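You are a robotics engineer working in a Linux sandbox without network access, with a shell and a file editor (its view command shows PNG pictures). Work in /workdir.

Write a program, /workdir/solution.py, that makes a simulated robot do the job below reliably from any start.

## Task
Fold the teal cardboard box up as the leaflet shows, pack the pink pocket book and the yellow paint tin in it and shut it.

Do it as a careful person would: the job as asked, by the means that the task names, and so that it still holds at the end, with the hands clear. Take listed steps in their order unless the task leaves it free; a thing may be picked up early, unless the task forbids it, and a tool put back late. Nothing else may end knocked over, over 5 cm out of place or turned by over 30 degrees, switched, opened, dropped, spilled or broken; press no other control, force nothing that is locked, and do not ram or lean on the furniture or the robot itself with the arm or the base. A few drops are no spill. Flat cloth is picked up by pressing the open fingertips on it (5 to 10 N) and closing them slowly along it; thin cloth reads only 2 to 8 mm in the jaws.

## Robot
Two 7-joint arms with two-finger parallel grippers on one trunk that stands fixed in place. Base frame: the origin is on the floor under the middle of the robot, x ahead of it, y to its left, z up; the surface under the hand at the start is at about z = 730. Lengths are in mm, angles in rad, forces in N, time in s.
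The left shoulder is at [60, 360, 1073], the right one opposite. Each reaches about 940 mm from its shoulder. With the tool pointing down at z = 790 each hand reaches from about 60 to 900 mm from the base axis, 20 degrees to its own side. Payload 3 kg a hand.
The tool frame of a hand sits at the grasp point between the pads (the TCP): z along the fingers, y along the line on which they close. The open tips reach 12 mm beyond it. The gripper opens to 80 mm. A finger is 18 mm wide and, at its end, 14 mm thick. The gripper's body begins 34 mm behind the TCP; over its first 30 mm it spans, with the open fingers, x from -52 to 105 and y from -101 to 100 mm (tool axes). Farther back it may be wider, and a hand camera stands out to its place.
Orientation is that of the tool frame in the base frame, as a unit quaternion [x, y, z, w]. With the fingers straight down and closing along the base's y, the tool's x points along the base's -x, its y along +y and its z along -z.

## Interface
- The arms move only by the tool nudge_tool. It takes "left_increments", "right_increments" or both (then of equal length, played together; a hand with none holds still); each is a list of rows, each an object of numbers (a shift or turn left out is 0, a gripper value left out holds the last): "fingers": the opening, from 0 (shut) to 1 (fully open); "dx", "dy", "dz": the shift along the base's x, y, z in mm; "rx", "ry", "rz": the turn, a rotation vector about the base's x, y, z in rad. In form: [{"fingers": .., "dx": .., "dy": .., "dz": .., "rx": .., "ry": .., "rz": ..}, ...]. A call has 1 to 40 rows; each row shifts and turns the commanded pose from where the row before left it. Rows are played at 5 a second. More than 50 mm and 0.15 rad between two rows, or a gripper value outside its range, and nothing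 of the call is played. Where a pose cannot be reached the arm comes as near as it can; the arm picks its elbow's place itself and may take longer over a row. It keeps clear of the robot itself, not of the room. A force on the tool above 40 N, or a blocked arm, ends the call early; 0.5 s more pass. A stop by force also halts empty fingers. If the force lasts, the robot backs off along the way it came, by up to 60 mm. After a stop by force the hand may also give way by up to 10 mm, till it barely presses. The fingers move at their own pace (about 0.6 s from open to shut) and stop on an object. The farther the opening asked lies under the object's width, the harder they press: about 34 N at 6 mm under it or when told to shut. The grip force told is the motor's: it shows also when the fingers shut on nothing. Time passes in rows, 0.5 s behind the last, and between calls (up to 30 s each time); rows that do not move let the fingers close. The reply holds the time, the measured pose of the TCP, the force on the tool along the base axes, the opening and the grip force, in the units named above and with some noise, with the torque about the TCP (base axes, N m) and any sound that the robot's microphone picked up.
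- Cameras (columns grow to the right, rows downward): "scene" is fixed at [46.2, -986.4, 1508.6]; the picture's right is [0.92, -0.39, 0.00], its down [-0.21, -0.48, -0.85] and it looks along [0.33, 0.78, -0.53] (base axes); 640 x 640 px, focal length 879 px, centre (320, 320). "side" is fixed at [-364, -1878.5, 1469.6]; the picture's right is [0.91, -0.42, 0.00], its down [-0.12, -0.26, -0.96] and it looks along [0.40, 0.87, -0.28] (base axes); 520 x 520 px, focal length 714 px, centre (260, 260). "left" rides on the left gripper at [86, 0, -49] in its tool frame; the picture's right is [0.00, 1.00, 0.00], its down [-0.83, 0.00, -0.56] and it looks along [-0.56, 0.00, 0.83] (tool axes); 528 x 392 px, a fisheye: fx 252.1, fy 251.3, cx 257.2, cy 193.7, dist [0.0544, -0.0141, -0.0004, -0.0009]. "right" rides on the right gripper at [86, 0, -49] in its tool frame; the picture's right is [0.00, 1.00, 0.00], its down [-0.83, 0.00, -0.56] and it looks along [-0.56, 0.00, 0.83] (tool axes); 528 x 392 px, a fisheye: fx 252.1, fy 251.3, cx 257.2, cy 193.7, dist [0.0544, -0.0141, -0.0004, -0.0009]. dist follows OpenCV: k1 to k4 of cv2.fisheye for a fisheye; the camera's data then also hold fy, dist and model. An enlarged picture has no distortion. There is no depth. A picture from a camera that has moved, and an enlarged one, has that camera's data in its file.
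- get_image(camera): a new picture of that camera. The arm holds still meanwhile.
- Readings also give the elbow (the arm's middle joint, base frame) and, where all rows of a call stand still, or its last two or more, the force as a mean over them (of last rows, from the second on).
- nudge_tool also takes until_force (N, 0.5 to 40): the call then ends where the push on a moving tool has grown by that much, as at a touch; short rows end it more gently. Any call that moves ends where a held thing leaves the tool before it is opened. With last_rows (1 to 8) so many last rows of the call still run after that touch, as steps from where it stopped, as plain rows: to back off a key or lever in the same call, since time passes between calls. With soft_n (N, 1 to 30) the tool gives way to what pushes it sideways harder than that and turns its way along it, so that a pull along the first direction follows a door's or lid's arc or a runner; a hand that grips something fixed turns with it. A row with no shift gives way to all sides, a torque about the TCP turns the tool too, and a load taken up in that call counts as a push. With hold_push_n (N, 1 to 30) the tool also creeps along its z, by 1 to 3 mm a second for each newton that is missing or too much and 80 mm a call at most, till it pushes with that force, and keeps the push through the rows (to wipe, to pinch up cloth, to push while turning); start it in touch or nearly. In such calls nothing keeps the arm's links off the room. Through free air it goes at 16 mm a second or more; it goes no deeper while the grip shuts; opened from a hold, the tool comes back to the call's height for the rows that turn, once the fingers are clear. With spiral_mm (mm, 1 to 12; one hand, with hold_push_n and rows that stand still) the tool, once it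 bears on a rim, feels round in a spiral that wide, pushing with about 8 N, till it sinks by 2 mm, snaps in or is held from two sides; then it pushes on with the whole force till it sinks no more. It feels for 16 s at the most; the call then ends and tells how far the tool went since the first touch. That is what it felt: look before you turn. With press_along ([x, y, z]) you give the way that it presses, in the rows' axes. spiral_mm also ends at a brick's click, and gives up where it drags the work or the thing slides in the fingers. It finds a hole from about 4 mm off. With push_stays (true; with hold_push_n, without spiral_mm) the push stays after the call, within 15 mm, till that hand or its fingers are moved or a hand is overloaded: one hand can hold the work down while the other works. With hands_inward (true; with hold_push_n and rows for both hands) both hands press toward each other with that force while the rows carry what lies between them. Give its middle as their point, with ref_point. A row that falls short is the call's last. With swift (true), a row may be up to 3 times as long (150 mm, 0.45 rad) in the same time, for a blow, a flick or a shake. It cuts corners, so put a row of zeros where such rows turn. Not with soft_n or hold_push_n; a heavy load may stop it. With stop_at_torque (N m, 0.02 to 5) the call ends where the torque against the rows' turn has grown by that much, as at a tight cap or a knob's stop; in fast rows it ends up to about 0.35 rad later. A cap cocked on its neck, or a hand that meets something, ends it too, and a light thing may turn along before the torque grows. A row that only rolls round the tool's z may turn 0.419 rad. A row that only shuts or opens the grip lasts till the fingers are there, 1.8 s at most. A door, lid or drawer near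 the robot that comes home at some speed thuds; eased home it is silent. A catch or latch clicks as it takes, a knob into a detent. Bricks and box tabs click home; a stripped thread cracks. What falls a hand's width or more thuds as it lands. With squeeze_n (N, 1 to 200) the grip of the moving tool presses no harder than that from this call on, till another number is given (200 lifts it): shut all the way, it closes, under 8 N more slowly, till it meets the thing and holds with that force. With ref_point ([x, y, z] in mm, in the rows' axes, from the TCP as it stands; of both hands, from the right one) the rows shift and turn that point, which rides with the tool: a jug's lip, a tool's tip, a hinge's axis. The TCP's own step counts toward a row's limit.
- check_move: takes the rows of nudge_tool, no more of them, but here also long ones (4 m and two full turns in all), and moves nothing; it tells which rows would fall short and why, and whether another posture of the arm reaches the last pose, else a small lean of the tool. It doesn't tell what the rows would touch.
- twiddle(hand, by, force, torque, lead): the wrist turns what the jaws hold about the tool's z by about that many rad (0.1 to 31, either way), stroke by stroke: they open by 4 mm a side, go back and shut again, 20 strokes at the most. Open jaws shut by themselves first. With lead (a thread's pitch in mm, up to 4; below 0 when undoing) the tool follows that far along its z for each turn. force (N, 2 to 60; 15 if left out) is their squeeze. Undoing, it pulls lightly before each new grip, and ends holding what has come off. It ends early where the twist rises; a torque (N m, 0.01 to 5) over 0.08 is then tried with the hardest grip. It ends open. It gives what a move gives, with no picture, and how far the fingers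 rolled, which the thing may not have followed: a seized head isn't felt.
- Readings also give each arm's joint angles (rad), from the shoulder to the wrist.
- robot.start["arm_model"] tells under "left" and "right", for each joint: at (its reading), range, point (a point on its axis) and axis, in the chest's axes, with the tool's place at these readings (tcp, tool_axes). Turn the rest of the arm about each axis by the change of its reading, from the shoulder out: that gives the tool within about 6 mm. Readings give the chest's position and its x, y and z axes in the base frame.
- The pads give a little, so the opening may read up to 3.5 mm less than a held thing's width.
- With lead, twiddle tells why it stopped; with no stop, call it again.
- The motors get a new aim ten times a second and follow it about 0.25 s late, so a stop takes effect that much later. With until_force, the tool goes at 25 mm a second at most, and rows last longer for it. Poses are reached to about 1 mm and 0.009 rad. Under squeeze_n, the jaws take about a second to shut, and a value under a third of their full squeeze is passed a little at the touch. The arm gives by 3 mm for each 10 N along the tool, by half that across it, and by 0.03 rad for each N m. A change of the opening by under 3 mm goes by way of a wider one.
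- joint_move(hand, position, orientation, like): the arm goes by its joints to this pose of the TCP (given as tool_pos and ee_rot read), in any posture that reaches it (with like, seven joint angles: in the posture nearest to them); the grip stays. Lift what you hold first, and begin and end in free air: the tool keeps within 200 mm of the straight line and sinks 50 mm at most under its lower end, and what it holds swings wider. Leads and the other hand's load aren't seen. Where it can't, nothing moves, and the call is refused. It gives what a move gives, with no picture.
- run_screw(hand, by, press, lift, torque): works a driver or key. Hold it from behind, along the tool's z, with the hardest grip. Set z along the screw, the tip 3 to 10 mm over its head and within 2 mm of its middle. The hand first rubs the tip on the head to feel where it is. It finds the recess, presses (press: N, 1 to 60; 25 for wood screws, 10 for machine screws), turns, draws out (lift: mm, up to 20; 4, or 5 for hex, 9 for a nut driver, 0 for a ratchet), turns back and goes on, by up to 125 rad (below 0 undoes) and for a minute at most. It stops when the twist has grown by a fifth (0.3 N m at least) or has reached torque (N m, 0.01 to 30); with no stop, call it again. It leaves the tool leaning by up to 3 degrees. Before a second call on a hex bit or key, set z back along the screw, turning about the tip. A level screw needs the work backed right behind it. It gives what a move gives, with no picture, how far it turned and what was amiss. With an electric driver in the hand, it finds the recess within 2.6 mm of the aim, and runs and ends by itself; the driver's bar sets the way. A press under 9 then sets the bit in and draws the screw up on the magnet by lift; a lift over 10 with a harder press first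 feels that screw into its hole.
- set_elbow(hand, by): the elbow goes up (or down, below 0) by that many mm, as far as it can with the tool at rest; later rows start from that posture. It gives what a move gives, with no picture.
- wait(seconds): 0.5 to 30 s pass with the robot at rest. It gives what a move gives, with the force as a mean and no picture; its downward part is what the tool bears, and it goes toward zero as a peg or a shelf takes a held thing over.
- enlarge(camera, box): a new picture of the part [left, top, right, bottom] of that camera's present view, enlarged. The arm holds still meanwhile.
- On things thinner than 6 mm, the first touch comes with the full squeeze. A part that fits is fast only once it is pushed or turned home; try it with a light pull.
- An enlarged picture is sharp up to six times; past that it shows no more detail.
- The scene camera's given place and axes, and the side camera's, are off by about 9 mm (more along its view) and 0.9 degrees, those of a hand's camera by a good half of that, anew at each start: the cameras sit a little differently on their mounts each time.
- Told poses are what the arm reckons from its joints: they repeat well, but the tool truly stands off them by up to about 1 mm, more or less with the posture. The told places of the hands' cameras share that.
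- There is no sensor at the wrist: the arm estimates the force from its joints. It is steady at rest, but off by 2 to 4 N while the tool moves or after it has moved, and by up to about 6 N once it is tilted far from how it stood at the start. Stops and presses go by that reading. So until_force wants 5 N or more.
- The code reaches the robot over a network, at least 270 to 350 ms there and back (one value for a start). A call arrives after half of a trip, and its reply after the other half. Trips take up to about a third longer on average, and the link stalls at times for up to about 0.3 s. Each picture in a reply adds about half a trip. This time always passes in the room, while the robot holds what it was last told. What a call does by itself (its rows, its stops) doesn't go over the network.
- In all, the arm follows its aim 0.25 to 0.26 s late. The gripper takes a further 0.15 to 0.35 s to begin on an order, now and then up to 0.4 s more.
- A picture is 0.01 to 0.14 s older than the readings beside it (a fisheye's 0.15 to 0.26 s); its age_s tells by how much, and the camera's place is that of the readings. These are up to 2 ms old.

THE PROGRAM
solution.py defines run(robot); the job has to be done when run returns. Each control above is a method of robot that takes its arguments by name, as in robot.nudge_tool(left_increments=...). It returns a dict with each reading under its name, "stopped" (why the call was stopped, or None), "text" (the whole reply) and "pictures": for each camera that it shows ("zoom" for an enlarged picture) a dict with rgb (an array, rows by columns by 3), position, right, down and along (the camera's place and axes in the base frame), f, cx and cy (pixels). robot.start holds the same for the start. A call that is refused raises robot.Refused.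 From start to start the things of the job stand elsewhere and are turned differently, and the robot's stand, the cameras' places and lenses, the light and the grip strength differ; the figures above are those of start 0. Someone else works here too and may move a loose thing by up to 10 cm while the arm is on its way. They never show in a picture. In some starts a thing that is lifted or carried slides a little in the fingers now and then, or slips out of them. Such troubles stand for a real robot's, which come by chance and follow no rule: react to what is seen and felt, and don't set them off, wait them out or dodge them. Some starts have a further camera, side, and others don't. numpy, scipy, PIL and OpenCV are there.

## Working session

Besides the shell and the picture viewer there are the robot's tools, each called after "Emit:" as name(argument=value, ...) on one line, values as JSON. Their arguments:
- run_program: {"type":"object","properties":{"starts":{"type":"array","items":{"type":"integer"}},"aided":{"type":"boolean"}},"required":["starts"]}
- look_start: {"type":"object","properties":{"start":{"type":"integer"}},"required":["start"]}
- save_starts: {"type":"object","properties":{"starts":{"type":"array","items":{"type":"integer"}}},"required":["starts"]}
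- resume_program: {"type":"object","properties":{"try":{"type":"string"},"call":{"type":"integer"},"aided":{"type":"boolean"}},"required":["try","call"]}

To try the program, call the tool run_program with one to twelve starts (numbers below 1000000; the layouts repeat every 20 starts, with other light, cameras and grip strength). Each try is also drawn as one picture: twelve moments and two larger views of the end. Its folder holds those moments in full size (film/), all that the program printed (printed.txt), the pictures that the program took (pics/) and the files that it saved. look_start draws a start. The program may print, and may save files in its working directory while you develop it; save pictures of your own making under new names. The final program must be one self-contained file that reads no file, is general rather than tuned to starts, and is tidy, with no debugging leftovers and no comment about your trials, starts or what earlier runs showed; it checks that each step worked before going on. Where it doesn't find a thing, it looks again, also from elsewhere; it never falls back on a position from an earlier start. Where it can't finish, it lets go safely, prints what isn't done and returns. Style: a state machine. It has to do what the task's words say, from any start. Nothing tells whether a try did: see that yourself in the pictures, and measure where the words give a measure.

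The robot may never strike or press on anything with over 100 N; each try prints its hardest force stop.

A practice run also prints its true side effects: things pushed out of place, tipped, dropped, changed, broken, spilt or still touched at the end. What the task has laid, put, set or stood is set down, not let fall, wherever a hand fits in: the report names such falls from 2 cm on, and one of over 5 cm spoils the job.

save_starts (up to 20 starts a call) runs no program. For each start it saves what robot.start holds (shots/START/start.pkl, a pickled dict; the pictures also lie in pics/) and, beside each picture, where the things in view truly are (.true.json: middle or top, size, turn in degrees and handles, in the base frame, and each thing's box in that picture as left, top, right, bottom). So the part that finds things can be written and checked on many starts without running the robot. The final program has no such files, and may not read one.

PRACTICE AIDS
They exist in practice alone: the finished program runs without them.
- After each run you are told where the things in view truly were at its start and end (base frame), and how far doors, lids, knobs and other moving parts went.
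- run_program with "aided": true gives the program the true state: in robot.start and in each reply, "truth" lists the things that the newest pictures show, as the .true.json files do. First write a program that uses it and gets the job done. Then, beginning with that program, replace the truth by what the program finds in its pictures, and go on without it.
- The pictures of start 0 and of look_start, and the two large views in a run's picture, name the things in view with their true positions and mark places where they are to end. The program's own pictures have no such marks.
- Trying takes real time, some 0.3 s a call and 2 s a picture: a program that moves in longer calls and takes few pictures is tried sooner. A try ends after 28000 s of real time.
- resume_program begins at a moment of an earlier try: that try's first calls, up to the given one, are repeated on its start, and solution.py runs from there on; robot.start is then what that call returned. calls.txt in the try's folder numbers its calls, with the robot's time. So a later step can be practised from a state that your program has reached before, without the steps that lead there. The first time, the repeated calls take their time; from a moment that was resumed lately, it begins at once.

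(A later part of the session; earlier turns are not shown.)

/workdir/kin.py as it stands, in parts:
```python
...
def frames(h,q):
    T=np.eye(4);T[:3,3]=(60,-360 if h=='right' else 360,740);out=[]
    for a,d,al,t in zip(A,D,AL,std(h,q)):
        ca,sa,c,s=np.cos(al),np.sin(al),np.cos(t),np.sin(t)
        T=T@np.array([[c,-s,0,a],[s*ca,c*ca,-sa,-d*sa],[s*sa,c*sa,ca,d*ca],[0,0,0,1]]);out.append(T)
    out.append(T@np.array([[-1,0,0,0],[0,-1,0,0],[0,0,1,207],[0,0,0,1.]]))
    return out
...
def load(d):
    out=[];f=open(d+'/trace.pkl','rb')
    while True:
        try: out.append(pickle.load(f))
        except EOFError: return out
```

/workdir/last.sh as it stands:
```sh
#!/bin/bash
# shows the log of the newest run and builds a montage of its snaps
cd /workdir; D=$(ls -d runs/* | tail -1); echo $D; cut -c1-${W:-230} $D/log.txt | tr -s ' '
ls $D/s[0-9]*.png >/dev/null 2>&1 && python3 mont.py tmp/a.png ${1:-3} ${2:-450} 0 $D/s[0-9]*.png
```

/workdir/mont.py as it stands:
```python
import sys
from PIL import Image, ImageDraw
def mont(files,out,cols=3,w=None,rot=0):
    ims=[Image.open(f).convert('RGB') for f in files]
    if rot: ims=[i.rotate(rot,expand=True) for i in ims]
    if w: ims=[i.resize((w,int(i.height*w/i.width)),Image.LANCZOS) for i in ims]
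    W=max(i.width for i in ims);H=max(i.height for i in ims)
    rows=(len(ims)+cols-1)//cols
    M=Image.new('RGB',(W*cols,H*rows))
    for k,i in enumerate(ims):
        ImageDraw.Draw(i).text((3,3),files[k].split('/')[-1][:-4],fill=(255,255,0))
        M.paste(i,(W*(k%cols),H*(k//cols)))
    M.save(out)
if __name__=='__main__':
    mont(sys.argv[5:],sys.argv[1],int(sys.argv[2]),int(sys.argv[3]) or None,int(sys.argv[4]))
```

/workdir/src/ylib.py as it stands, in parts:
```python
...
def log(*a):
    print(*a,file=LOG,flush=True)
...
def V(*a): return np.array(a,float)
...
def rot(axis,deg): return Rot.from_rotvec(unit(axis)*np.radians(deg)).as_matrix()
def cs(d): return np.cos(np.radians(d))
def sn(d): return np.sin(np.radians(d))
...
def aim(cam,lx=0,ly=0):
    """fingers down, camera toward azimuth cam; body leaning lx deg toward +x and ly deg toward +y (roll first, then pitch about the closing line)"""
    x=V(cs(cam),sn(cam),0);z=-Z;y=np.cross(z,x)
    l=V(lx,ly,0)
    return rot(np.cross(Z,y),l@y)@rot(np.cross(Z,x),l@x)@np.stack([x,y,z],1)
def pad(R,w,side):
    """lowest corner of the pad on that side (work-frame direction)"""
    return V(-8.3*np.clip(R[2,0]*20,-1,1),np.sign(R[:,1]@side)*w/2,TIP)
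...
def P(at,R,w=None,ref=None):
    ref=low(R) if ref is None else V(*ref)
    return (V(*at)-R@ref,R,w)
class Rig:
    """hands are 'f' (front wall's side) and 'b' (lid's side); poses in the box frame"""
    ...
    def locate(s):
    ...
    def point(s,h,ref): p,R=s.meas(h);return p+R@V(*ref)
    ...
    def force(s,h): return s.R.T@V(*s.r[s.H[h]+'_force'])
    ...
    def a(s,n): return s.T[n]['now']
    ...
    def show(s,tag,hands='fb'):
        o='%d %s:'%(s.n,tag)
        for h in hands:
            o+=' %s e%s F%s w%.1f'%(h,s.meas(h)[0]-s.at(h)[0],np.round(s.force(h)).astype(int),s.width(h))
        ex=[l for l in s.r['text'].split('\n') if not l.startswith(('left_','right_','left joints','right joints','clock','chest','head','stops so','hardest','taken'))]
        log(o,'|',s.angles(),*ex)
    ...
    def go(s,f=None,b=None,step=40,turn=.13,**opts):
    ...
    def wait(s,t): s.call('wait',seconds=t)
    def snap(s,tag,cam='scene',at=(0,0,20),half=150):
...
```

```bash
cd /workdir; W=300 ./last.sh
```

```text
runs/026_start16
roll 0 0.00 z 0.50 [-1. 2.4 2.8]
roll 1 -0.81 z 0.49 [-2.7 4.3 7.8]
roll 2 -1.46 z 0.62 [-2. 1.3 6.2]
roll 4 -3.41 z 0.93 [-0.4 0.2 6.3]
roll 6 -5.35 z 1.45 [-3.4 3.9 9.8]
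roll 10 -8.85 z 2.44 [-0.2 2.3 10. ]
roll 15 -14.30 z 3.67 [-4.8 5.2 14. ]
pad r2.5: zt 0.71 e 129.73 z0 0.68 F[10.3 -1.8 5.5] | z 1.7 a 1.0 | z 3.8 a 3.7 | z 6.7 a 7.3 | z 8.4 a 9.5
pad r2.5 light: zt 0.39 e 130.29 z0 0.46 F[5.6 2.5 6. ] | z 1.0 a 0.3 | z 3.5 a 2.7 | z 5.2 a 5.2 | z 8.7 a 0.6
outer: zt 0.10 e 129.26 z0 0.21 F[11.1 -0.5 7.3] | z 0.4 a 0.7 | z 2.9 a 4.1 | z 5.6 a 7.2 | z 7.4 a 9.3
narrow: zt 0.27 e 129.26 z0 0.05 F[7.5 2.6 6.8] | z 0.8 a 0.9 | z 2.7 a 3.3 | z 5.7 a 6.8 | z 7.9 a 9.0
narrow lean out 4: zt 1.21 e 130.38 z0 1.11 F[ 9.4 -0.2 10.2] | z 1.3 a 0.1 | z 4.1 a 3.3 | z 6.6 a 6.2 | z 9.3 a 8.3
narrow lean in 5: zt 0.03 e 129.20 z0 0.17 F[7.8 0.5 8.7] | z 0.8 a 0.8 | z 3.6 a 3.9 | z 5.9 a 7.0 | z 7.3 a 8.7
```

```bash
cd /workdir; cat > src/e8.py <<'E'
def run(robot):
    g=Rig(robot)
    RH=aim(-90,0,-22);H=lambda z:P((-20,-35,z),RH,80)
    g.go(f=[H(35),12,H(10),3,H(-7)],b=P((130,35,35),aim(90),80))
    def trial(tag,R,ref,w,pre=3,press=-4):
        F=lambda x,z:P((x,35,z),R,w,ref)
        g.go(b=[F(138,15),5,F(135,4),3,F(135,press),F(135,press),2,F(129.5-pre-1,press)])
        e,_,z0=g.point('b',ref);o='%s: e %.2f z0 %.2f F%s'%(tag,e,z0,g.force('b'));fs=[]
        for z in(3,5,6.5,8,9.5,11):
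            g.go(b=[3,F(e-pre-z*z/96,z0+z)]);a=g.a('right side');fs.append((a,g.force('b')))
            if a<z/2 or a>10: break
        g.go(b=[F(138,15)]);f0=g.force('b')
        log(o,*['| %.1f %s'%(a,(f-f0)[::2]) for a,f in fs])
    trial('pad',aim(90,3.0,0),pad(aim(90),80,X),80)
    trial('outer',aim(90),pad(aim(90),26.4,-X),0)
    trial('outer lean in',aim(90,-6),pad(aim(90),26.4,-X),0)
    trial('outer pitch',aim(90,0,18),pad(aim(90,0,18),26.4,-X),0)
    g.go(b=P((140,35,30),aim(180),0))
    trial('narrow',aim(180),(8.5,0,12.2),0)
    trial('narrow lean in 8',aim(180,-8),(8.5,0,12.2),0)
    trial('corner',aim(135,-4,4),(8.5,-13.2,12.2) if (aim(135)@V(0,-1,0))[0]<0 else (8.5,13.2,12.2),0)
E
cat src/ylib.py src/e8.py > solution.py
```

```text
(no output)
```

Emit:
resume_program(try="024_start16", call=4, aided=true)

```text
start 16: the program ran to its end; ended at 93 s after 47 calls; force stops 0; side effects: bx is still touched; picture: runs/027_start16/film.png
truly, at the start (base frame, mm): teal cardboard box middle [464.0, -48.0, 731.0], turned 3.0 degrees; pink pocket book middle [451.0, 388.0, 740.0], turned 88.0 degrees; teal cardboard box inside top [464.0, -47.0, 733.0], turned 3.0 degrees; yellow paint tin middle [569.0, 335.0, 739.0], turned -33.0 degrees; teal cardboard box right front ear middle [574.0, -145.0, 731.0], turned to -0.0 degrees (shut 90.0, open 0.0); teal cardboard box front wall middle [469.0, -149.0, 731.0], turned to -0.0 degrees (shut 90.0, open 0.0); teal cardboard box wall top middle [470.0, -176.0, 731.0], turned to -0.0 degrees (shut 90.0, open 0.0); teal cardboard box inner wall middle [472.0, -203.0, 731.0], turned to 0.0 degrees (shut 90.0, open 0.0); teal cardboard box right side middle [569.0, -43.0, 731.0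], turned to -0.0 degrees (shut 90.0, open 0.0); teal cardboard box left front ear middle [364.0, -156.0, 731.0], turned to -0.0 degrees (shut 90.0, open 0.0); teal cardboard box left side middle [358.0, -54.0, 731.0], turned to -0.0 degrees (shut 90.0, open 0.0); teal cardboard box right back ear middle [564.0, 57.0, 731.0], turned to 0.0 degrees (shut 90.0, open 0.0); teal cardboard box back wall middle [459.0, 52.0, 731.0], turned to -0.0 degrees (shut 90.0, open 0.0); teal cardboard box lid flap middle [449.0, 239.0, 731.0], turned to 0.0 degrees (shut 90.0, open 0.0); box leaflet middle [810.0, -33.0, 863.0], turned -80.0 degrees; teal cardboard box lid middle [454.0, 148.0, 731.0], turned to 0.0 degrees (shut 90.0, open 0.0)
truly, at the end (base frame, mm): teal cardboard box middle [465.0, -48.0, 731.0], turned 4.0 degrees; pink pocket book middle [451.0, 388.0, 740.0], turned 88.0 degrees; teal cardboard box inside top [465.0, -46.0, 733.0], turned 4.0 degrees; yellow paint tin middle [569.0, 335.0, 739.0], turned -33.0 degrees; teal cardboard box right side middle [570.0, -42.0, 731.0], turned to 0.0 degrees (shut 90.0, open 0.0); teal cardboard box front wall middle [471.0, -149.0, 732.0], turned to 0.0 degrees (shut 90.0, open 0.0); teal cardboard box right back ear middle [564.0, 58.0, 732.0], turned to 0.1 degrees (shut 90.0, open 0.0); teal cardboard box left side middle [361.0, -54.0, 740.0], turned to 19.9 degrees (shut 90.0, open 0.0); teal cardboard box wall top middle [473.0, -176.0, 732.0], turned to -0.0 degrees (shut 90.0, open 0.0); teal cardboard box left front ear middle [367.0, -157.0, 740.0], turned to -0.0 degrees (shut 90.0, open 0.0); teal cardboard box inner wall middle [475.0, -203.0, 732.0], turned to -0.0 degrees (shut 90.0, open 0.0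); teal cardboard box back wall middle [459.0, 53.0, 731.0], turned to 0.1 degrees (shut 90.0, open 0.0); teal cardboard box right front ear middle [577.0, -144.0, 732.0], turned to 0.0 degrees (shut 90.0, open 0.0); teal cardboard box left back ear middle [355.0, 46.0, 740.0], turned to 0.1 degrees (shut 90.0, open 0.0); teal cardboard box right lid wing middle [548.0, 157.0, 732.0], turned to -0.0 degrees (shut 90.0, open 0.0); box leaflet middle [810.0, -33.0, 863.0], turned -80.0 degrees
truly, parts that move: teal cardboard box right front ear turns from 90 (shut) to 0 (open) degrees: -0 at the start, -0 to -0 on the way, 0 at the end; teal cardboard box front wall turns from 90 (shut) to 0 (open) degrees: -0 at the start, -0 to -0 on the way, 0 at the end; teal cardboard box wall top turns from 90 (shut) to 0 (open) degrees: -0 at the start, -0 to -0 on the way, -0 at the end; teal cardboard box inner wall turns from 90 (shut) to 0 (open) degrees: 0 at the start, 0 to 0 on the way, -0 at the end; teal cardboard box right side turns from 90 (shut) to 0 (open) degrees: -0 at the start, -0 to 11.1 on the way, 0 at the end; teal cardboard box left front ear turns from 90 (shut) to 0 (open) degrees: -0 at the start, -0 to -0 on the way, -0 at the end; teal cardboard box left side turns from 90 (shut) to 0 (open) degrees: -0 at the start, -0 to 46.3 on the way, 19.9 at the end; teal cardboard box right back ear turns from 90 (shut) to 0 (open) degrees: 0 at the start, 0 to 0.1 on the way, 0.1 at the end
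```

```bash
cd /workdir; W=300 ./last.sh
```

```text
runs/027_start16
pad: e 130.35 z0 0.79 F[7.5 3.4 6.6] | 4.1 [ 4.2 -1.9] | 5.9 [ 4.9 -1.9] | 7.9 [ 5.1 -3.2] | 0.2 [ 0.5 -0.9]
outer: e 130.00 z0 0.11 F[8.3 3. 5.4] | 3.4 [ 7.6 -2.4] | 5.4 [ 7.1 -1.5] | 7.6 [ 6. -3.3] | 9.1 [ 6.3 -3.2] | 10.5 [ 6. -3.7]
outer lean in: e 130.01 z0 0.11 F[7. 0.9 6.4] | 3.6 [ 4. -1.4] | 6.2 [ 4.7 -2. ] | 7.6 [ 5.4 -2.1] | 8.8 [ 6.7 -2. ] | 10.4 [ 6.8 -1.6]
outer pitch: e 129.88 z0 0.20 F[7.8 3.1 7.3] | 3.1 [ 5. -1.9] | 5.8 [ 3.5 -2.4] | 7.3 [ 3.7 -1.3] | 8.9 [ 4. -2.] | 11.1 [ 4.2 -2. ]
narrow: e 130.90 z0 0.42 F[9.7 1. 6.3] | 3.7 [ 5.4 -1.1] | 5.8 [ 5.5 -1.9] | 6.9 [ 5.6 -1.7] | 7.8 [ 6. -1.3] | 8.6 [ 6.8 -2. ] | 9.3 [ 6.9 -1. ]
narrow lean in 8: e 130.68 z0 0.19 F[11. 3.2 7.7] | 3.1 [ 6.9 -0.8] | 5.4 [ 6.2 -0.9] | 6.6 [ 6.5 -2. ] | 8.4 [ 6.9 -1.7] | 10.1 [ 6.5 -2.2]
corner: e 132.70 z0 0.48 F[18.5 2.1 6.7] | 0.0 [ 5.9 -1.8]
```

```bash
cd /workdir; cat > src/s1.py <<'E'
SG={'f':-1,'b':1};OT={'f':'b','b':'f'}
def outer(R,d): return pad(R,26.4,d)
def pick_side(g,h,edge=129.5,L=48,yc=0,top=54):
    s=SG[h];o=OT[h]
    RH=aim(-90*s,0,-12*s);H=lambda z:P((-30*s,yc-16*s,z),RH,60)
    R=aim(90*s,0,12*s);ref=outer(R,-s*X);y=yc+16*s;F=lambda x,z:P((x*s,y,z),R,0,ref)
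    g.go(**{o:[H(35),12,H(10),3,H(-6)],h:[F(edge+6,35),12,F(edge+6,7),3,F(edge+6,-4),F(edge+6,-4),F(edge+6,-4),2,F(edge-4,-4)]});g.show('edge')
    e,_,z0=g.point(h,ref);e*=s;log('edge',e,z0)
    pre=4.5;hx=e-L
    def arc(a): return F(hx+(L-pre)*cs(a)+1.5*sn(a),z0+(L-pre)*sn(a))
    g.go(**{h:[arc(a) for a in np.arange(-3,top,4)]});g.show('picked')
    g.go(**{h:[arc(a) for a in(45,37,29)]+[F(hx+L+2,z0+20),F(hx+L+4,35)],o:[H(-6)]*5+[H(0),H(10),H(35)]});g.show('rest')
def squeeze(g,hx=81.5,L=48,yc=0,tops=(140,145,150),hold=10):
    def at(h,a,out=0,up=0):
        s=SG[h];R=aim(90*s,0,12*s);ov=9
        if a<87: p=(hx+L*cs(a)+1.5*sn(a),1.5+L*sn(a)-1.5*cs(a)-ov)
        else: p=(hx+(L-ov)*cs(a)+1.5*sn(a),1.5+(L-ov)*sn(a)-1.5*cs(a))
        return P((s*(p[0]+out),yc+16*s,max(2.5,p[1])+up),R,0,outer(R,-s*X))
    g.go(**{h:[at(h,0,5,30),12,at(h,0,5),3]+[at(h,a) for a in range(10,50,5)] for h in 'fb'});g.show('45')
    g.go(**{h:[at(h,a) for a in range(50,91,8)] for h in 'fb'});g.show('90')
    g.go(**{h:[at(h,a) for a in range(98,131,8)] for h in 'fb'});g.show('130')
    for a in tops:
        g.go(**{h:at(h,a) for h in 'fb'});g.show(str(a))
    g.wait(hold);g.show('held')
    g.go(**{h:[at(h,a) for a in range(tops[-1]-10,69,-10)]+[at(h,70,0,50)] for h in 'fb'});g.show('end')
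E
cat > src/e9.py <<'E'
def run(robot):
    g=Rig(robot)
    g.go(b=P((20,90,120),aim(90,0,12),60),f=P((-90,-60,120),aim(-90,0,-12),0))
    for h in 'fb':
        g.locate();pick_side(g,h)
    g.locate();squeeze(g,tops=(140,146,152,158))
    g.snap('end')
E
cat src/ylib.py src/s1.py src/e9.py > solution.py
```

```text
(no output)
```

Emit:
run_program(starts=[16], aided=true)

```text
start 16: the program ran to its end; ended at 8 s after 2 calls; force stops 1, the hardest at 40 N; side effects: bx is still touched; picture: runs/028_start16/film.png
truly, at the start (base frame, mm): teal cardboard box middle [464.0, -48.0, 731.0], turned 3.0 degrees; pink pocket book middle [451.0, 388.0, 740.0], turned 88.0 degrees; teal cardboard box inside top [464.0, -47.0, 733.0], turned 3.0 degrees; yellow paint tin middle [569.0, 335.0, 739.0], turned -33.0 degrees; teal cardboard box right front ear middle [574.0, -145.0, 731.0], turned to -0.0 degrees (shut 90.0, open 0.0); teal cardboard box front wall middle [469.0, -149.0, 731.0], turned to -0.0 degrees (shut 90.0, open 0.0); teal cardboard box wall top middle [470.0, -176.0, 731.0], turned to -0.0 degrees (shut 90.0, open 0.0); teal cardboard box inner wall middle [472.0, -203.0, 731.0], turned to 0.0 degrees (shut 90.0, open 0.0); teal cardboard box right side middle [569.0, -43.0, 731.0], turned to -0.0 degrees (shut 90.0, open 0.0); teal cardboard box left front ear middle [364.0, -156.0, 731.0], turned to -0.0 degrees (shut 90.0, open 0.0); teal cardboard box left side middle [358.0, -54.0, 731.0], turned to -0.0 degrees (shut 90.0, open 0.0); teal cardboard box right back ear middle [564.0, 57.0, 731.0], turned to 0.0 degrees (shut 90.0, open 0.0); teal cardboard box back wall middle [459.0, 52.0, 731.0], turned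 to -0.0 degrees (shut 90.0, open 0.0); teal cardboard box lid flap middle [449.0, 239.0, 731.0], turned to 0.0 degrees (shut 90.0, open 0.0); box leaflet middle [810.0, -33.0, 863.0], turned -80.0 degrees; teal cardboard box lid middle [454.0, 148.0, 731.0], turned to 0.0 degrees (shut 90.0, open 0.0)
truly, at the end (base frame, mm): teal cardboard box middle [466.0, -48.0, 731.0], turned 3.0 degrees; pink pocket book middle [451.0, 388.0, 740.0], turned 88.0 degrees; teal cardboard box inside top [466.0, -46.0, 733.0], turned 3.0 degrees; yellow paint tin middle [569.0, 335.0, 739.0], turned -33.0 degrees; teal cardboard box left side middle [360.0, -53.0, 732.0], turned to 0.0 degrees (shut 90.0, open 0.0); teal cardboard box right side middle [571.0, -43.0, 732.0], turned to 0.1 degrees (shut 90.0, open 0.0); teal cardboard box back wall middle [461.0, 52.0, 732.0], turned to 0.0 degrees (shut 90.0, open 0.0); teal cardboard box left front ear middle [366.0, -156.0, 732.0], turned to 0.0 degrees (shut 90.0, open 0.0); teal cardboard box front wall middle [471.0, -149.0, 732.0], turned to 0.0 degrees (shut 90.0, open 0.0); teal cardboard box left back ear middle [355.0, 47.0, 732.0], turned to 0.1 degrees (shut 90.0, open 0.0); teal cardboard box right back ear middle [566.0, 57.0, 732.0], turned to 0.1 degrees (shut 90.0, open 0.0); teal cardboard box right front ear middle [576.0, -145.0, 732.0], turned to -0.0 degrees (shut 90.0, open 0.0); teal cardboard box wall top middle [472.0, -176.0, 732.0], turned to -0.0 degrees (shut 90.0, open 0.0); teal cardboard box inner wall middle [474.0, -203.0, 732.0], turned to -0.0 degrees (shut 90.0, open 0.0); teal cardboard box lid middle [456.0, 148.0, 732.0], turned to -0.0 degrees (shut 90.0, open 0.0); teal cardboard box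 right lid wing middle [551.0, 156.0, 732.0], turned to 0.0 degrees (shut 90.0, open 0.0)
truly, parts that move: teal cardboard box right front ear turns from 90 (shut) to 0 (open) degrees: -0 at the start, -0 to -0 on the way, -0 at the end; teal cardboard box front wall turns from 90 (shut) to 0 (open) degrees: -0 at the start, -0 to -0 on the way, 0 at the end; teal cardboard box wall top turns from 90 (shut) to 0 (open) degrees: -0 at the start, -0 to -0 on the way, -0 at the end; teal cardboard box inner wall turns from 90 (shut) to 0 (open) degrees: 0 at the start, 0 to 0 on the way, -0 at the end; teal cardboard box right side turns from 90 (shut) to 0 (open) degrees: -0 at the start, -0 to 0.1 on the way, 0.1 at the end; teal cardboard box left front ear turns from 90 (shut) to 0 (open) degrees: -0 at the start, -0 to -0 on the way, 0 at the end; teal cardboard box left side turns from 90 (shut) to 0 (open) degrees: -0 at the start, -0 to -0 on the way, 0 at the end; teal cardboard box right back ear turns from 90 (shut) to 0 (open) degrees: 0 at the start, 0 to 0.1 on the way, 0.1 at the end
```

```bash
cd /workdir; W=300 ./last.sh
```

```text
runs/028_start16
2 STOP: f e[-2.5 -0.2 0. ] F[0 0 0] w0.0 b e[ 1.9 -1. 9.6] F[ 1 2 -1] w60.0 | box [2 0 1] y3 t0 stopped in row 17 (left hand): the force on the tool passed its limit at 40 N (the readings are from after the stop); the commanded pose is now the measured one
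```

```bash
cd /workdir; sed -i 's/3,H(-6)\]/3,H(0),1.2,H(-4.5)]/; s/\[H(-6)\]\*5/[H(-4.5)]*5/' src/s1.py; cat src/ylib.py src/s1.py src/e9.py > solution.py
```

```text
(no output)
```

Emit:
run_program(starts=[16], aided=true)

```text
start 16: the program ran to its end; ended at 13 s after 6 calls; force stops 0; side effects: bx is still touched; bx left side is still touched; picture: runs/029_start16/film.png
truly, at the start (base frame, mm): teal cardboard box middle [464.0, -48.0, 731.0], turned 3.0 degrees; pink pocket book middle [451.0, 388.0, 740.0], turned 88.0 degrees; teal cardboard box inside top [464.0, -47.0, 733.0], turned 3.0 degrees; yellow paint tin middle [569.0, 335.0, 739.0], turned -33.0 degrees; teal cardboard box right front ear middle [574.0, -145.0, 731.0], turned to -0.0 degrees (shut 90.0, open 0.0); teal cardboard box front wall middle [469.0, -149.0, 731.0], turned to -0.0 degrees (shut 90.0, open 0.0); teal cardboard box wall top middle [470.0, -176.0, 731.0], turned to -0.0 degrees (shut 90.0, open 0.0); teal cardboard box inner wall middle [472.0, -203.0, 731.0], turned to 0.0 degrees (shut 90.0, open 0.0); teal cardboard box right side middle [569.0, -43.0, 731.0], turned to -0.0 degrees (shut 90.0, open 0.0); teal cardboard box left front ear middle [364.0, -156.0, 731.0], turned to -0.0 degrees (shut 90.0, open 0.0); teal cardboard box left side middle [358.0, -54.0, 731.0], turned to -0.0 degrees (shut 90.0, open 0.0); teal cardboard box right back ear middle [564.0, 57.0, 731.0], turned to 0.0 degrees (shut 90.0, open 0.0); teal cardboard box back wall middle [459.0, 52.0, 731.0], turned to -0.0 degrees (shut 90.0, open 0.0); teal cardboard box lid flap middle [449.0, 239.0, 731.0], turned to 0.0 degrees (shut 90.0, open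 0.0); box leaflet middle [810.0, -33.0, 863.0], turned -80.0 degrees; teal cardboard box lid middle [454.0, 148.0, 731.0], turned to 0.0 degrees (shut 90.0, open 0.0)
truly, at the end (base frame, mm): teal cardboard box middle [466.0, -48.0, 731.0], turned 3.0 degrees; pink pocket book middle [451.0, 388.0, 740.0], turned 88.0 degrees; teal cardboard box inside top [466.0, -47.0, 733.0], turned 3.0 degrees; yellow paint tin middle [569.0, 335.0, 739.0], turned -33.0 degrees; teal cardboard box left side middle [360.0, -54.0, 731.0], turned to 0.0 degrees (shut 90.0, open 0.0); teal cardboard box right side middle [572.0, -43.0, 731.0], turned to 0.0 degrees (shut 90.0, open 0.0); teal cardboard box back wall middle [461.0, 52.0, 731.0], turned to 0.0 degrees (shut 90.0, open 0.0); teal cardboard box left front ear middle [366.0, -156.0, 732.0], turned to 0.1 degrees (shut 90.0, open 0.0); teal cardboard box front wall middle [471.0, -149.0, 731.0], turned to 0.0 degrees (shut 90.0, open 0.0); teal cardboard box left back ear middle [356.0, 47.0, 732.0], turned to 0.1 degrees (shut 90.0, open 0.0); teal cardboard box right back ear middle [566.0, 57.0, 731.0], turned to 0.0 degrees (shut 90.0, open 0.0); teal cardboard box right front ear middle [576.0, -145.0, 732.0], turned to -0.0 degrees (shut 90.0, open 0.0); teal cardboard box wall top middle [472.0, -176.0, 732.0], turned to -0.0 degrees (shut 90.0, open 0.0); teal cardboard box inner wall middle [474.0, -203.0, 732.0], turned to -0.0 degrees (shut 90.0, open 0.0); teal cardboard box lid middle [456.0, 148.0, 732.0], turned to -0.0 degrees (shut 90.0, open 0.0); teal cardboard box right lid wing middle [551.0, 155.0, 731.0], turned to 0.0 degrees (shut 90.0, open 0.0)
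truly, parts that move: teal cardboard box right front ear turns from 90 (shut) to 0 (open) degrees: -0 at the start, -0 to -0 on the way, -0 at the end; teal cardboard box front wall turns from 90 (shut) to 0 (open) degrees: -0 at the start, -0 to -0 on the way, 0 at the end; teal cardboard box wall top turns from 90 (shut) to 0 (open) degrees: -0 at the start, -0 to -0 on the way, -0 at the end; teal cardboard box inner wall turns from 90 (shut) to 0 (open) degrees: 0 at the start, 0 to 0 on the way, -0 at the end; teal cardboard box right side turns from 90 (shut) to 0 (open) degrees: -0 at the start, -0 to -0 on the way, 0 at the end; teal cardboard box left front ear turns from 90 (shut) to 0 (open) degrees: -0 at the start, -0 to 0.1 on the way, 0.1 at the end; teal cardboard box left side turns from 90 (shut) to 0 (open) degrees: -0 at the start, -0 to -0 on the way, 0 at the end; teal cardboard box right back ear turns from 90 (shut) to 0 (open) degrees: 0 at the start, 0 to 0 on the way, 0 at the end
```

```bash
cd /workdir; W=300 ./last.sh
```

```text
runs/029_start16
2 edge: f e[-2.8 -0.4 0.2] F[-7 -1 3] w0.0 b e[ 1.6 -0.8 7.7] F[-1 4 15] w60.0 | box [1 0 1] y3 t0 
edge 128.3760737138076 -3.809483421280719
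3 SHORT: f e[-19.2 -0.2 -34.5] F[-8 -1 1] w0.0 b e[ 2.8 -0.6 7.8] F[ 2 3 14] w60.0 | box [2 0 1] y3 t0 right hand out of reach, approached as far as the arm can: row 4 (row 4: the arm would meet the other arm; short by 3.0 mm and 0.0 rad)
4 SHORT: f e[-19.2 -0.1 -34.5] F[-8 -1 2] w0.0 b e[0. 0. 0.] F[ 2 3 14] w60.0 | box [2 0 1] y3 t0 right hand out of reach, approached as far as the arm can: row 1 (row 1: the arm would meet the other arm; short by 7.0 mm and 0.0 rad)
5 SHORT: f e[-19.2 -0.1 -34.5] F[-8 -1 2] w0.0 b e[0. 0. 0.] F[ 2 3 14] w60.0 | box [2 0 1] y3 t0 right hand out of reach, approached as far as the arm can: row 1 (row 1: the arm would meet the other arm; short by 7.0 mm and 0.0 rad)
6 STOP: f e[-19.1 -0.1 -34.5] F[-8 -1 2] w0.0 b e[ 0.1 -0. 0. ] F[ 3 2 14] w60.0 | box [2 0 1] y3 t0 right hand out of reach, approached as far as the arm can: row 1 (row 1: the arm would meet the other arm; short by 7.0 mm and 0.0 rad)
```

```bash
cd /workdir; python3 - <<'E'
from kin import *
for d in('runs/029_start16',):
  for n,k,r in load(d)[:3]:
    for h in('left','right'):
        q=r[h+'_joint angles'];F=frames(h,q)
        print(h,np.array(q),[F[i][:3,3].round() for i in(3,4,6,7)],'ax6',F[5][:3,2])
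    print(r['text'][-900:] if 'short' in r['text'] else '')
E
ls runs/029_start16/film
```

```text
left [ 0.37  0.27  0.27  2.39  0.26  0.37 -1.13] [array([ 203.,  281., 1356.]), array([ 395.,  113., 1058.]), array([ 477.,   81., 1066.]), array([479.,  37., 863.])] ax6 [-0.38 -0.9   0.19]
right [ 0.5   0.    0.2   2.76  0.59  0.3  -1.48] [array([ 123., -306., 1389.]), array([ 291., -163., 1064.]), array([ 378., -151., 1065.]), array([ 376., -107.,  863.])] ax6 [ 0.14 -0.97 -0.21]

left [ 0.52  0.68  0.2   2.12  0.14  0.21 -0.99] [array([ 279.,  215., 1267.]), array([416.,  50., 939.]), array([492.,   6., 949.]), array([495., -37., 746.])] ax6 [-0.51 -0.84  0.17]
right [ 0.31  0.55  0.62  2.62  1.06 -0.18 -1.85] [array([ 257., -247., 1307.]), array([240., -91., 947.]), array([ 326., -110.,  942.]), array([324., -67., 740.])] ax6 [-0.23 -0.95 -0.2 ]

left [ 0.52  0.68  0.2   2.11  0.14  0.21 -0.99] [array([ 279.,  215., 1267.]), array([418.,  50., 939.]), array([494.,   7., 950.]), array([497., -37., 747.])] ax6 [-0.51 -0.84  0.17]
right [ 0.32  0.54  0.61  2.61  1.06 -0.17 -1.85] [array([ 255., -245., 1309.]), array([242., -90., 948.]), array([ 327., -110.,  942.]), array([324., -67., 740.])] ax6 [-0.23 -0.95 -0.2 ]
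clock: 9.3
left_tool_pos: [496.0, -36.7, 747.0]
left_ee_rot: [0.685, 0.721, -0.072, 0.078]
left_force: [2.0, 2.8, 13.5]
left_torque: [-0.01, 0.1, -0.06]
left_width: 60.0
left_finger_force: 0.1
left_joint angles: [0.52, 0.682, 0.202, 2.112, 0.143, 0.215, -0.99]
left_elbow: [278.9, 214.9, 1267.0]
right_tool_pos: [324.4, -66.2, 740.1]
right_ee_rot: [0.72, -0.686, -0.077, -0.072]
right_force: [-8.4, -1.4, 1.4]
right_torque: [-0.32, -0.21, 0.03]
right_width: 0.0
right_finger_force: 17.6
right_joint angles: [0.323, 0.543, 0.606, 2.613, 1.061, -0.169, -1.85]
right_elbow: [254.9, -245.1, 1308.0]
right hand out of reach, approached as far as the arm can: row 4 (row 4: the arm would meet the other arm; short by 3.0 mm and 0.0 rad)
right joints allow a turn about the tool's z of: [0.175, 0.0]
chest position: [-0.3, -0.1, 1073.0]
chest axes: [[1.0, 0.0, 0.0003], [0.0, 1.0, 0.0], [-0.0003, 0.0, 1.0]]
00_0s.png
01_0s.png
02_0s.png
03_8s.png
04_8s.png
05_8s.png
06_8s.png
07_8s.png
08_8s.png
09_13s.png
10_13s.png
11_13s.png
```

View /workdir/runs/029_start16/film.png

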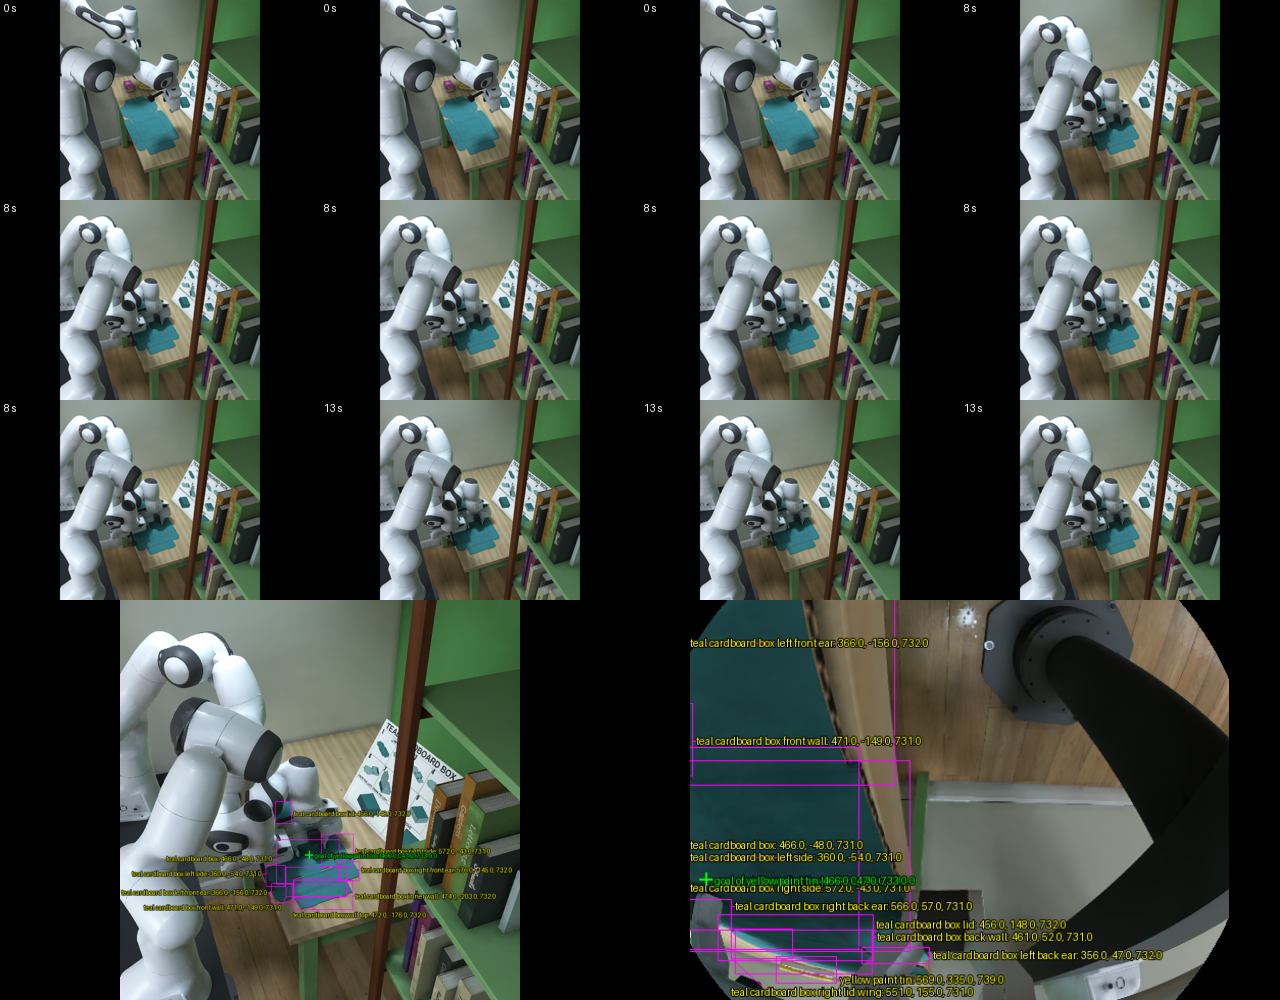

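```bash
cd /workdir; sed -i 's/16\*s/24*s/g' src/s1.py; cat src/ylib.py src/s1.py src/e9.py > solution.py
```

```text
(no output)
```

Emit:
run_program(starts=[16], aided=true)

```text
start 16: the program ran to its end; ended at 10 s after 3 calls; force stops 1, the hardest at 40 N; side effects: bx is still touched; picture: runs/030_start16/film.png
truly, at the start (base frame, mm): teal cardboard box middle [464.0, -48.0, 731.0], turned 3.0 degrees; pink pocket book middle [451.0, 388.0, 740.0], turned 88.0 degrees; teal cardboard box inside top [464.0, -47.0, 733.0], turned 3.0 degrees; yellow paint tin middle [569.0, 335.0, 739.0], turned -33.0 degrees; teal cardboard box right front ear middle [574.0, -145.0, 731.0], turned to -0.0 degrees (shut 90.0, open 0.0); teal cardboard box front wall middle [469.0, -149.0, 731.0], turned to -0.0 degrees (shut 90.0, open 0.0); teal cardboard box wall top middle [470.0, -176.0, 731.0], turned to -0.0 degrees (shut 90.0, open 0.0); teal cardboard box inner wall middle [472.0, -203.0, 731.0], turned to 0.0 degrees (shut 90.0, open 0.0); teal cardboard box right side middle [569.0, -43.0, 731.0], turned to -0.0 degrees (shut 90.0, open 0.0); teal cardboard box left front ear middle [364.0, -156.0, 731.0], turned to -0.0 degrees (shut 90.0, open 0.0); teal cardboard box left side middle [358.0, -54.0, 731.0], turned to -0.0 degrees (shut 90.0, open 0.0); teal cardboard box right back ear middle [564.0, 57.0, 731.0], turned to 0.0 degrees (shut 90.0, open 0.0); teal cardboard box back wall middle [459.0, 52.0, 731.0], turned to -0.0 degrees (shut 90.0, open 0.0); teal cardboard box lid flap middle [449.0, 239.0, 731.0], turned to 0.0 degrees (shut 90.0, open 0.0); box leaflet middle [810.0, -33.0, 863.0], turned -80.0 degrees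; teal cardboard box lid middle [454.0, 148.0, 731.0], turned to 0.0 degrees (shut 90.0, open 0.0)
truly, at the end (base frame, mm): teal cardboard box middle [468.0, -48.0, 731.0], turned 3.0 degrees; pink pocket book middle [451.0, 388.0, 740.0], turned 88.0 degrees; teal cardboard box inside top [468.0, -46.0, 733.0], turned 3.0 degrees; yellow paint tin middle [569.0, 335.0, 739.0], turned -33.0 degrees; teal cardboard box left side middle [363.0, -54.0, 732.0], turned to 0.2 degrees (shut 90.0, open 0.0); teal cardboard box right side middle [574.0, -42.0, 732.0], turned to 0.1 degrees (shut 90.0, open 0.0); teal cardboard box back wall middle [462.0, 53.0, 732.0], turned to 0.0 degrees (shut 90.0, open 0.0); teal cardboard box left front ear middle [369.0, -156.0, 732.0], turned to 0.0 degrees (shut 90.0, open 0.0); teal cardboard box right back ear middle [567.0, 58.0, 732.0], turned to 0.1 degrees (shut 90.0, open 0.0); teal cardboard box front wall middle [474.0, -148.0, 732.0], turned to 0.0 degrees (shut 90.0, open 0.0); teal cardboard box left back ear middle [357.0, 46.0, 732.0], turned to 0.1 degrees (shut 90.0, open 0.0); teal cardboard box right front ear middle [580.0, -144.0, 732.0], turned to -0.0 degrees (shut 90.0, open 0.0); teal cardboard box wall top middle [476.0, -176.0, 732.0], turned to -0.0 degrees (shut 90.0, open 0.0); teal cardboard box inner wall middle [477.0, -203.0, 732.0], turned to -0.0 degrees (shut 90.0, open 0.0); teal cardboard box lid middle [456.0, 148.0, 732.0], turned to -0.0 degrees (shut 90.0, open 0.0); teal cardboard box right lid wing middle [551.0, 157.0, 732.0], turned to 0.1 degrees (shut 90.0, open 0.0)
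truly, parts that move: teal cardboard box right front ear turns from 90 (shut) to 0 (open) degrees: -0 at the start, -0 to -0 on the way, -0 at the end; teal cardboard box front wall turns from 90 (shut) to 0 (open) degrees: -0 at the start, -0 to -0 on the way, 0 at the end; teal cardboard box wall top turns from 90 (shut) to 0 (open) degrees: -0 at the start, -0 to -0 on the way, -0 at the end; teal cardboard box inner wall turns from 90 (shut) to 0 (open) degrees: 0 at the start, 0 to 0 on the way, -0 at the end; teal cardboard box right side turns from 90 (shut) to 0 (open) degrees: -0 at the start, -0 to 0.1 on the way, 0.1 at the end; teal cardboard box left front ear turns from 90 (shut) to 0 (open) degrees: -0 at the start, -0 to -0 on the way, 0 at the end; teal cardboard box left side turns from 90 (shut) to 0 (open) degrees: -0 at the start, -0 to 0.2 on the way, 0.2 at the end; teal cardboard box right back ear turns from 90 (shut) to 0 (open) degrees: 0 at the start, 0 to 0.1 on the way, 0.1 at the end
```

```bash
cd /workdir; W=300 ./last.sh
```

```text
runs/030_start16
2 edge: f e[-2.3 -0.3 -0.1] F[-5 -1 2] w0.0 b e[ 1.8 -0.8 7.7] F[-1 4 15] w60.0 | box [ 1 -1 1] y3 t0 
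edge 127.88636574510195 -4.094815865070684
3 STOP: f e[-19.7 -0.5 -34.3] F[1 0 1] w0.0 b e[ 2.4 -0. 8.1] F[1 1 0] w60.0 | box [4 0 1] y3 t0 stopped in row 1 (left hand): the force on the tool passed its limit at 40 N (the readings are from after the stop); the commanded pose is now the measured one
```

```bash
cd /workdir; python3 - <<'E'
from kin import *
L=load('runs/030_start16')
print(L[1][2]['text']);print(L[2][2]['text']);print(L[2][1]['right_increments'][:3])
L=load('runs/028_start16')
print([ (round(x['dx']),round(x['dy']),round(x['dz'])) for x in L[1][1]['left_increments']])
print([ (round(x['dx']),round(x['dy']),round(x['dz'])) for x in L[1][1]['right_increments']])
E
```

```text
clock: 8.0
left_tool_pos: [494.6, -29.0, 746.9]
left_ee_rot: [0.684, 0.722, -0.072, 0.077]
left_force: [-1.2, 3.8, 15.2]
left_torque: [-0.14, 0.06, -0.06]
left_width: 60.0
left_finger_force: 0.0
left_joint angles: [0.6, 0.665, 0.134, 2.126, 0.328, 0.22, -1.133]
left_elbow: [267.9, 203.9, 1271.0]
right_tool_pos: [323.9, -74.3, 739.6]
right_ee_rot: [0.72, -0.686, -0.077, -0.072]
right_force: [-4.9, -0.9, 1.7]
right_torque: [-0.15, -0.14, -0.01]
right_width: 0.0
right_finger_force: 18.4
right_joint angles: [0.264, 0.56, 0.656, 2.613, 1.134, -0.195, -1.943]
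right_elbow: [262.0, -252.9, 1306.0]
left joints allow a turn about the tool's z of: [0.175, -0.349]
right joints allow a turn about the tool's z of: [0.0, -4.712]
chest position: [-0.4, -0.1, 1073.0]
chest axes: [[1.0, 0.0, 0.0004], [0.0, 1.0, 0.0], [-0.0004, 0.0, 1.0]]
clock: 9.6
left_tool_pos: [495.2, -28.2, 747.3]
left_ee_rot: [0.684, 0.722, -0.072, 0.077]
left_force: [0.7, 1.4, 0.1]
left_torque: [-0.16, -0.12, -0.02]
left_width: 60.0
left_finger_force: 0.1
left_joint angles: [0.6, 0.663, 0.133, 2.128, 0.328, 0.222, -1.133]
left_elbow: [268.1, 205.2, 1272.1]
right_tool_pos: [324.8, -74.5, 740.0]
right_ee_rot: [0.72, -0.686, -0.076, -0.074]
right_force: [0.7, 0.1, 0.7]
right_torque: [-0.07, -0.1, 0.13]
right_width: 0.0
right_finger_force: 18.0
right_joint angles: [0.253, 0.56, 0.66, 2.625, 1.072, -0.204, -1.885]
right_elbow: [263.0, -254.9, 1305.9]
right joints allow a turn about the tool's z of: [0.175, -4.712]
chest position: [-0.1, -0.3, 1073.0]
chest axes: [[1.0, -0.0002, 0.0001], [0.0002, 1.0, 0.0002], [-0.0001, -0.0002, 1.0]]
stops so far: 1, the hardest at 40 N
stopped in row 1 (left hand): the force on the tool passed its limit at 40 N (the readings are from after the stop); the commanded pose is now the measured one
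[{'dx': 2.2486703465559685, 'dy': 0.11779291362779531, 'dz': -2.3714299616386825, 'rx': 1.3574524847706581e-17, 'ry': 8.673617379884057e-19, 'rz': -3.62038456749992e-18, 'fingers': 0.0}, {'dx': -0.15745663767711449, 'dy': -0.008248108109938812, 'dz': 3.0357937765897987, 'rx': 3.516586089976764e-18, 'ry': -4.409256990174424e-19, 'rz': 6.0937329667614616e-18, 'fingers': 0.0}, {'dx': 0.05427595180344724, 'dy': 0.002843156851611184, 'dz': 3.0320951295013856, 'rx': 3.516586089976764e-18, 'ry': -4.2197176401069957e-19, 'rz': -1.0252486700395056e-18, 'fingers': 0.0}]
[(5, -24, -28), (5, -24, -28), (5, -24, -28), (0, 0, -8), (0, 0, -8), (0, 0, -8), (0, 0, -3), (0, 0, -3), (0, 0, -3), (0, 0, -3), (0, 0, -3), (0, 0, -3), (0, 0, 0), (0, 0, 0), (0, 0, 0), (0, 0, 0), (0, 0, 0)]
[(-20, 14, -28), (-20, 14, -28), (-20, 14, -28), (0, 0, -9), (0, 0, -9), (0, 0, -9), (0, 0, -3), (0, 0, -3), (0, 0, -3), (0, 0, -3), (0, 0, 0), (0, 0, 0), (2, 0, 0), (2, 0, 0), (2, 0, 0), (2, 0, 0), (2, 0, 0)]
```

```bash
cd /workdir; python3 - <<'E'
s=open('src/s1.py').read()
s=s.replace("R=aim(90*s,0,12*s);ref=outer(R,-s*X);y=yc+24*s","R=aim(90*s,-8*s,12*s);ref=outer(R,-s*X);y=yc+24*s")
s=s.replace("e*=s;log('edge',e,z0)","e*=s;log('edge',e,z0);z0=max(z0,-1)")
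s+='''
def drag(g,dx,dy,dyaw):
    W={}
    for h,y in(('f',-20),('b',200)):
        R=aim(90*SG[h]);n=int(max(np.hypot(dx,dy)/8,abs(dyaw)/2.5))+1
        def at(t,z): 
            Q=rot(Z,dyaw*t);return P(Q@V(0,y,z)+t*V(dx,dy,0),Q@R,0)
        W[h]=[at(0,40),12,at(0,10),3,at(0,4),1.5,at(0,0),at(0,0),40]+[at(k/n,0) for k in range(1,n+1)]+[at(1,0),at(1,8),at(1,40)]
    g.go(**{h:W[h][0] for h in W});g.go(**{h:W[h][1:] for h in W});g.show('dragged')
'''
open('src/s1.py','w').write(s)
E
cat > src/e9.py <<'E'
def run(robot):
    g=Rig(robot)
    drag(g,25,0,-3)
    for h in 'fb':
        g.locate();pick_side(g,h)
    g.locate();squeeze(g,tops=(140,146,152,158))
    g.snap('end')
E
cat src/ylib.py src/s1.py src/e9.py > solution.py
```

```text
(no output)
```

Emit:
run_program(starts=[16], aided=true)

```text
start 16: the program ran to its end; ended at 7 s after 2 calls; force stops 1, the hardest at 40 N; side effects: bx is still touched; bx lid is still touched; picture: runs/031_start16/film.png
truly, at the start (base frame, mm): teal cardboard box middle [464.0, -48.0, 731.0], turned 3.0 degrees; pink pocket book middle [451.0, 388.0, 740.0], turned 88.0 degrees; teal cardboard box inside top [464.0, -47.0, 733.0], turned 3.0 degrees; yellow paint tin middle [569.0, 335.0, 739.0], turned -33.0 degrees; teal cardboard box right front ear middle [574.0, -145.0, 731.0], turned to -0.0 degrees (shut 90.0, open 0.0); teal cardboard box front wall middle [469.0, -149.0, 731.0], turned to -0.0 degrees (shut 90.0, open 0.0); teal cardboard box wall top middle [470.0, -176.0, 731.0], turned to -0.0 degrees (shut 90.0, open 0.0); teal cardboard box inner wall middle [472.0, -203.0, 731.0], turned to 0.0 degrees (shut 90.0, open 0.0); teal cardboard box right side middle [569.0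, -43.0, 731.0], turned to -0.0 degrees (shut 90.0, open 0.0); teal cardboard box left front ear middle [364.0, -156.0, 731.0], turned to -0.0 degrees (shut 90.0, open 0.0); teal cardboard box left side middle [358.0, -54.0, 731.0], turned to -0.0 degrees (shut 90.0, open 0.0); teal cardboard box right back ear middle [564.0, 57.0, 731.0], turned to 0.0 degrees (shut 90.0, open 0.0); teal cardboard box back wall middle [459.0, 52.0, 731.0], turned to -0.0 degrees (shut 90.0, open 0.0); teal cardboard box lid flap middle [449.0, 239.0, 731.0], turned to 0.0 degrees (shut 90.0, open 0.0); box leaflet middle [810.0, -33.0, 863.0], turned -80.0 degrees; teal cardboard box lid middle [454.0, 148.0, 731.0], turned to 0.0 degrees (shut 90.0, open 0.0)
truly, at the end (base frame, mm): teal cardboard box middle [465.0, -48.0, 732.0], turned 3.0 degrees; pink pocket book middle [451.0, 388.0, 740.0], turned 88.0 degrees; teal cardboard box inside top [465.0, -46.0, 733.0], turned 3.0 degrees; yellow paint tin middle [569.0, 335.0, 739.0], turned -33.0 degrees; teal cardboard box lid middle [456.0, 148.0, 731.0], turned to 0.0 degrees (shut 90.0, open 0.0); teal cardboard box front wall middle [470.0, -149.0, 732.0], turned to 0.1 degrees (shut 90.0, open 0.0); teal cardboard box lid flap middle [452.0, 239.0, 732.0], turned to 0.1 degrees (shut 90.0, open 0.0); teal cardboard box left lid wing middle [361.0, 146.0, 732.0], turned to 0.1 degrees (shut 90.0, open 0.0); teal cardboard box right lid wing middle [551.0, 155.0, 732.0], turned to 0.1 degrees (shut 90.0, open 0.0); teal cardboard box back wall middle [461.0, 52.0, 732.0], turned to -0.0 degrees (shut 90.0, open 0.0); teal cardboard box right side middle [571.0, -43.0, 732.0], turned to 0.0 degrees (shut 90.0, open 0.0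); teal cardboard box left side middle [360.0, -53.0, 732.0], turned to 0.0 degrees (shut 90.0, open 0.0); teal cardboard box wall top middle [472.0, -176.0, 732.0], turned to -0.0 degrees (shut 90.0, open 0.0); teal cardboard box right front ear middle [576.0, -145.0, 732.0], turned to 0.0 degrees (shut 90.0, open 0.0); teal cardboard box left front ear middle [365.0, -156.0, 732.0], turned to 0.0 degrees (shut 90.0, open 0.0); teal cardboard box inner wall middle [473.0, -203.0, 732.0], turned to -0.0 degrees (shut 90.0, open 0.0)
truly, parts that move: teal cardboard box right front ear turns from 90 (shut) to 0 (open) degrees: -0 at the start, -0 to -0 on the way, 0 at the end; teal cardboard box front wall turns from 90 (shut) to 0 (open) degrees: -0 at the start, -0 to 0.1 on the way, 0.1 at the end; teal cardboard box wall top turns from 90 (shut) to 0 (open) degrees: -0 at the start, -0 to -0 on the way, -0 at the end; teal cardboard box inner wall turns from 90 (shut) to 0 (open) degrees: 0 at the start, 0 to 0 on the way, -0 at the end; teal cardboard box right side turns from 90 (shut) to 0 (open) degrees: -0 at the start, -0 to -0 on the way, 0 at the end; teal cardboard box left front ear turns from 90 (shut) to 0 (open) degrees: -0 at the start, -0 to -0 on the way, 0 at the end; teal cardboard box left side turns from 90 (shut) to 0 (open) degrees: -0 at the start, -0 to -0 on the way, 0 at the end; teal cardboard box right back ear turns from 90 (shut) to 0 (open) degrees: 0 at the start, 0 to 0 on the way, 0 at the end
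```

```bash
cd /workdir; W=300 ./last.sh
```

```text
runs/031_start16
2 STOP: f e[-22.1 -0. -36.8] F[0 1 0] w5.8 b e[-30.4 0.6 -36.6] F[3 2 2] w0.0 | box [2 0 2] y3 t0 stopped in row 11 (right hand): the force on the tool passed its limit at 40 N (the readings are from after the stop); the commanded pose is now the measured one
```

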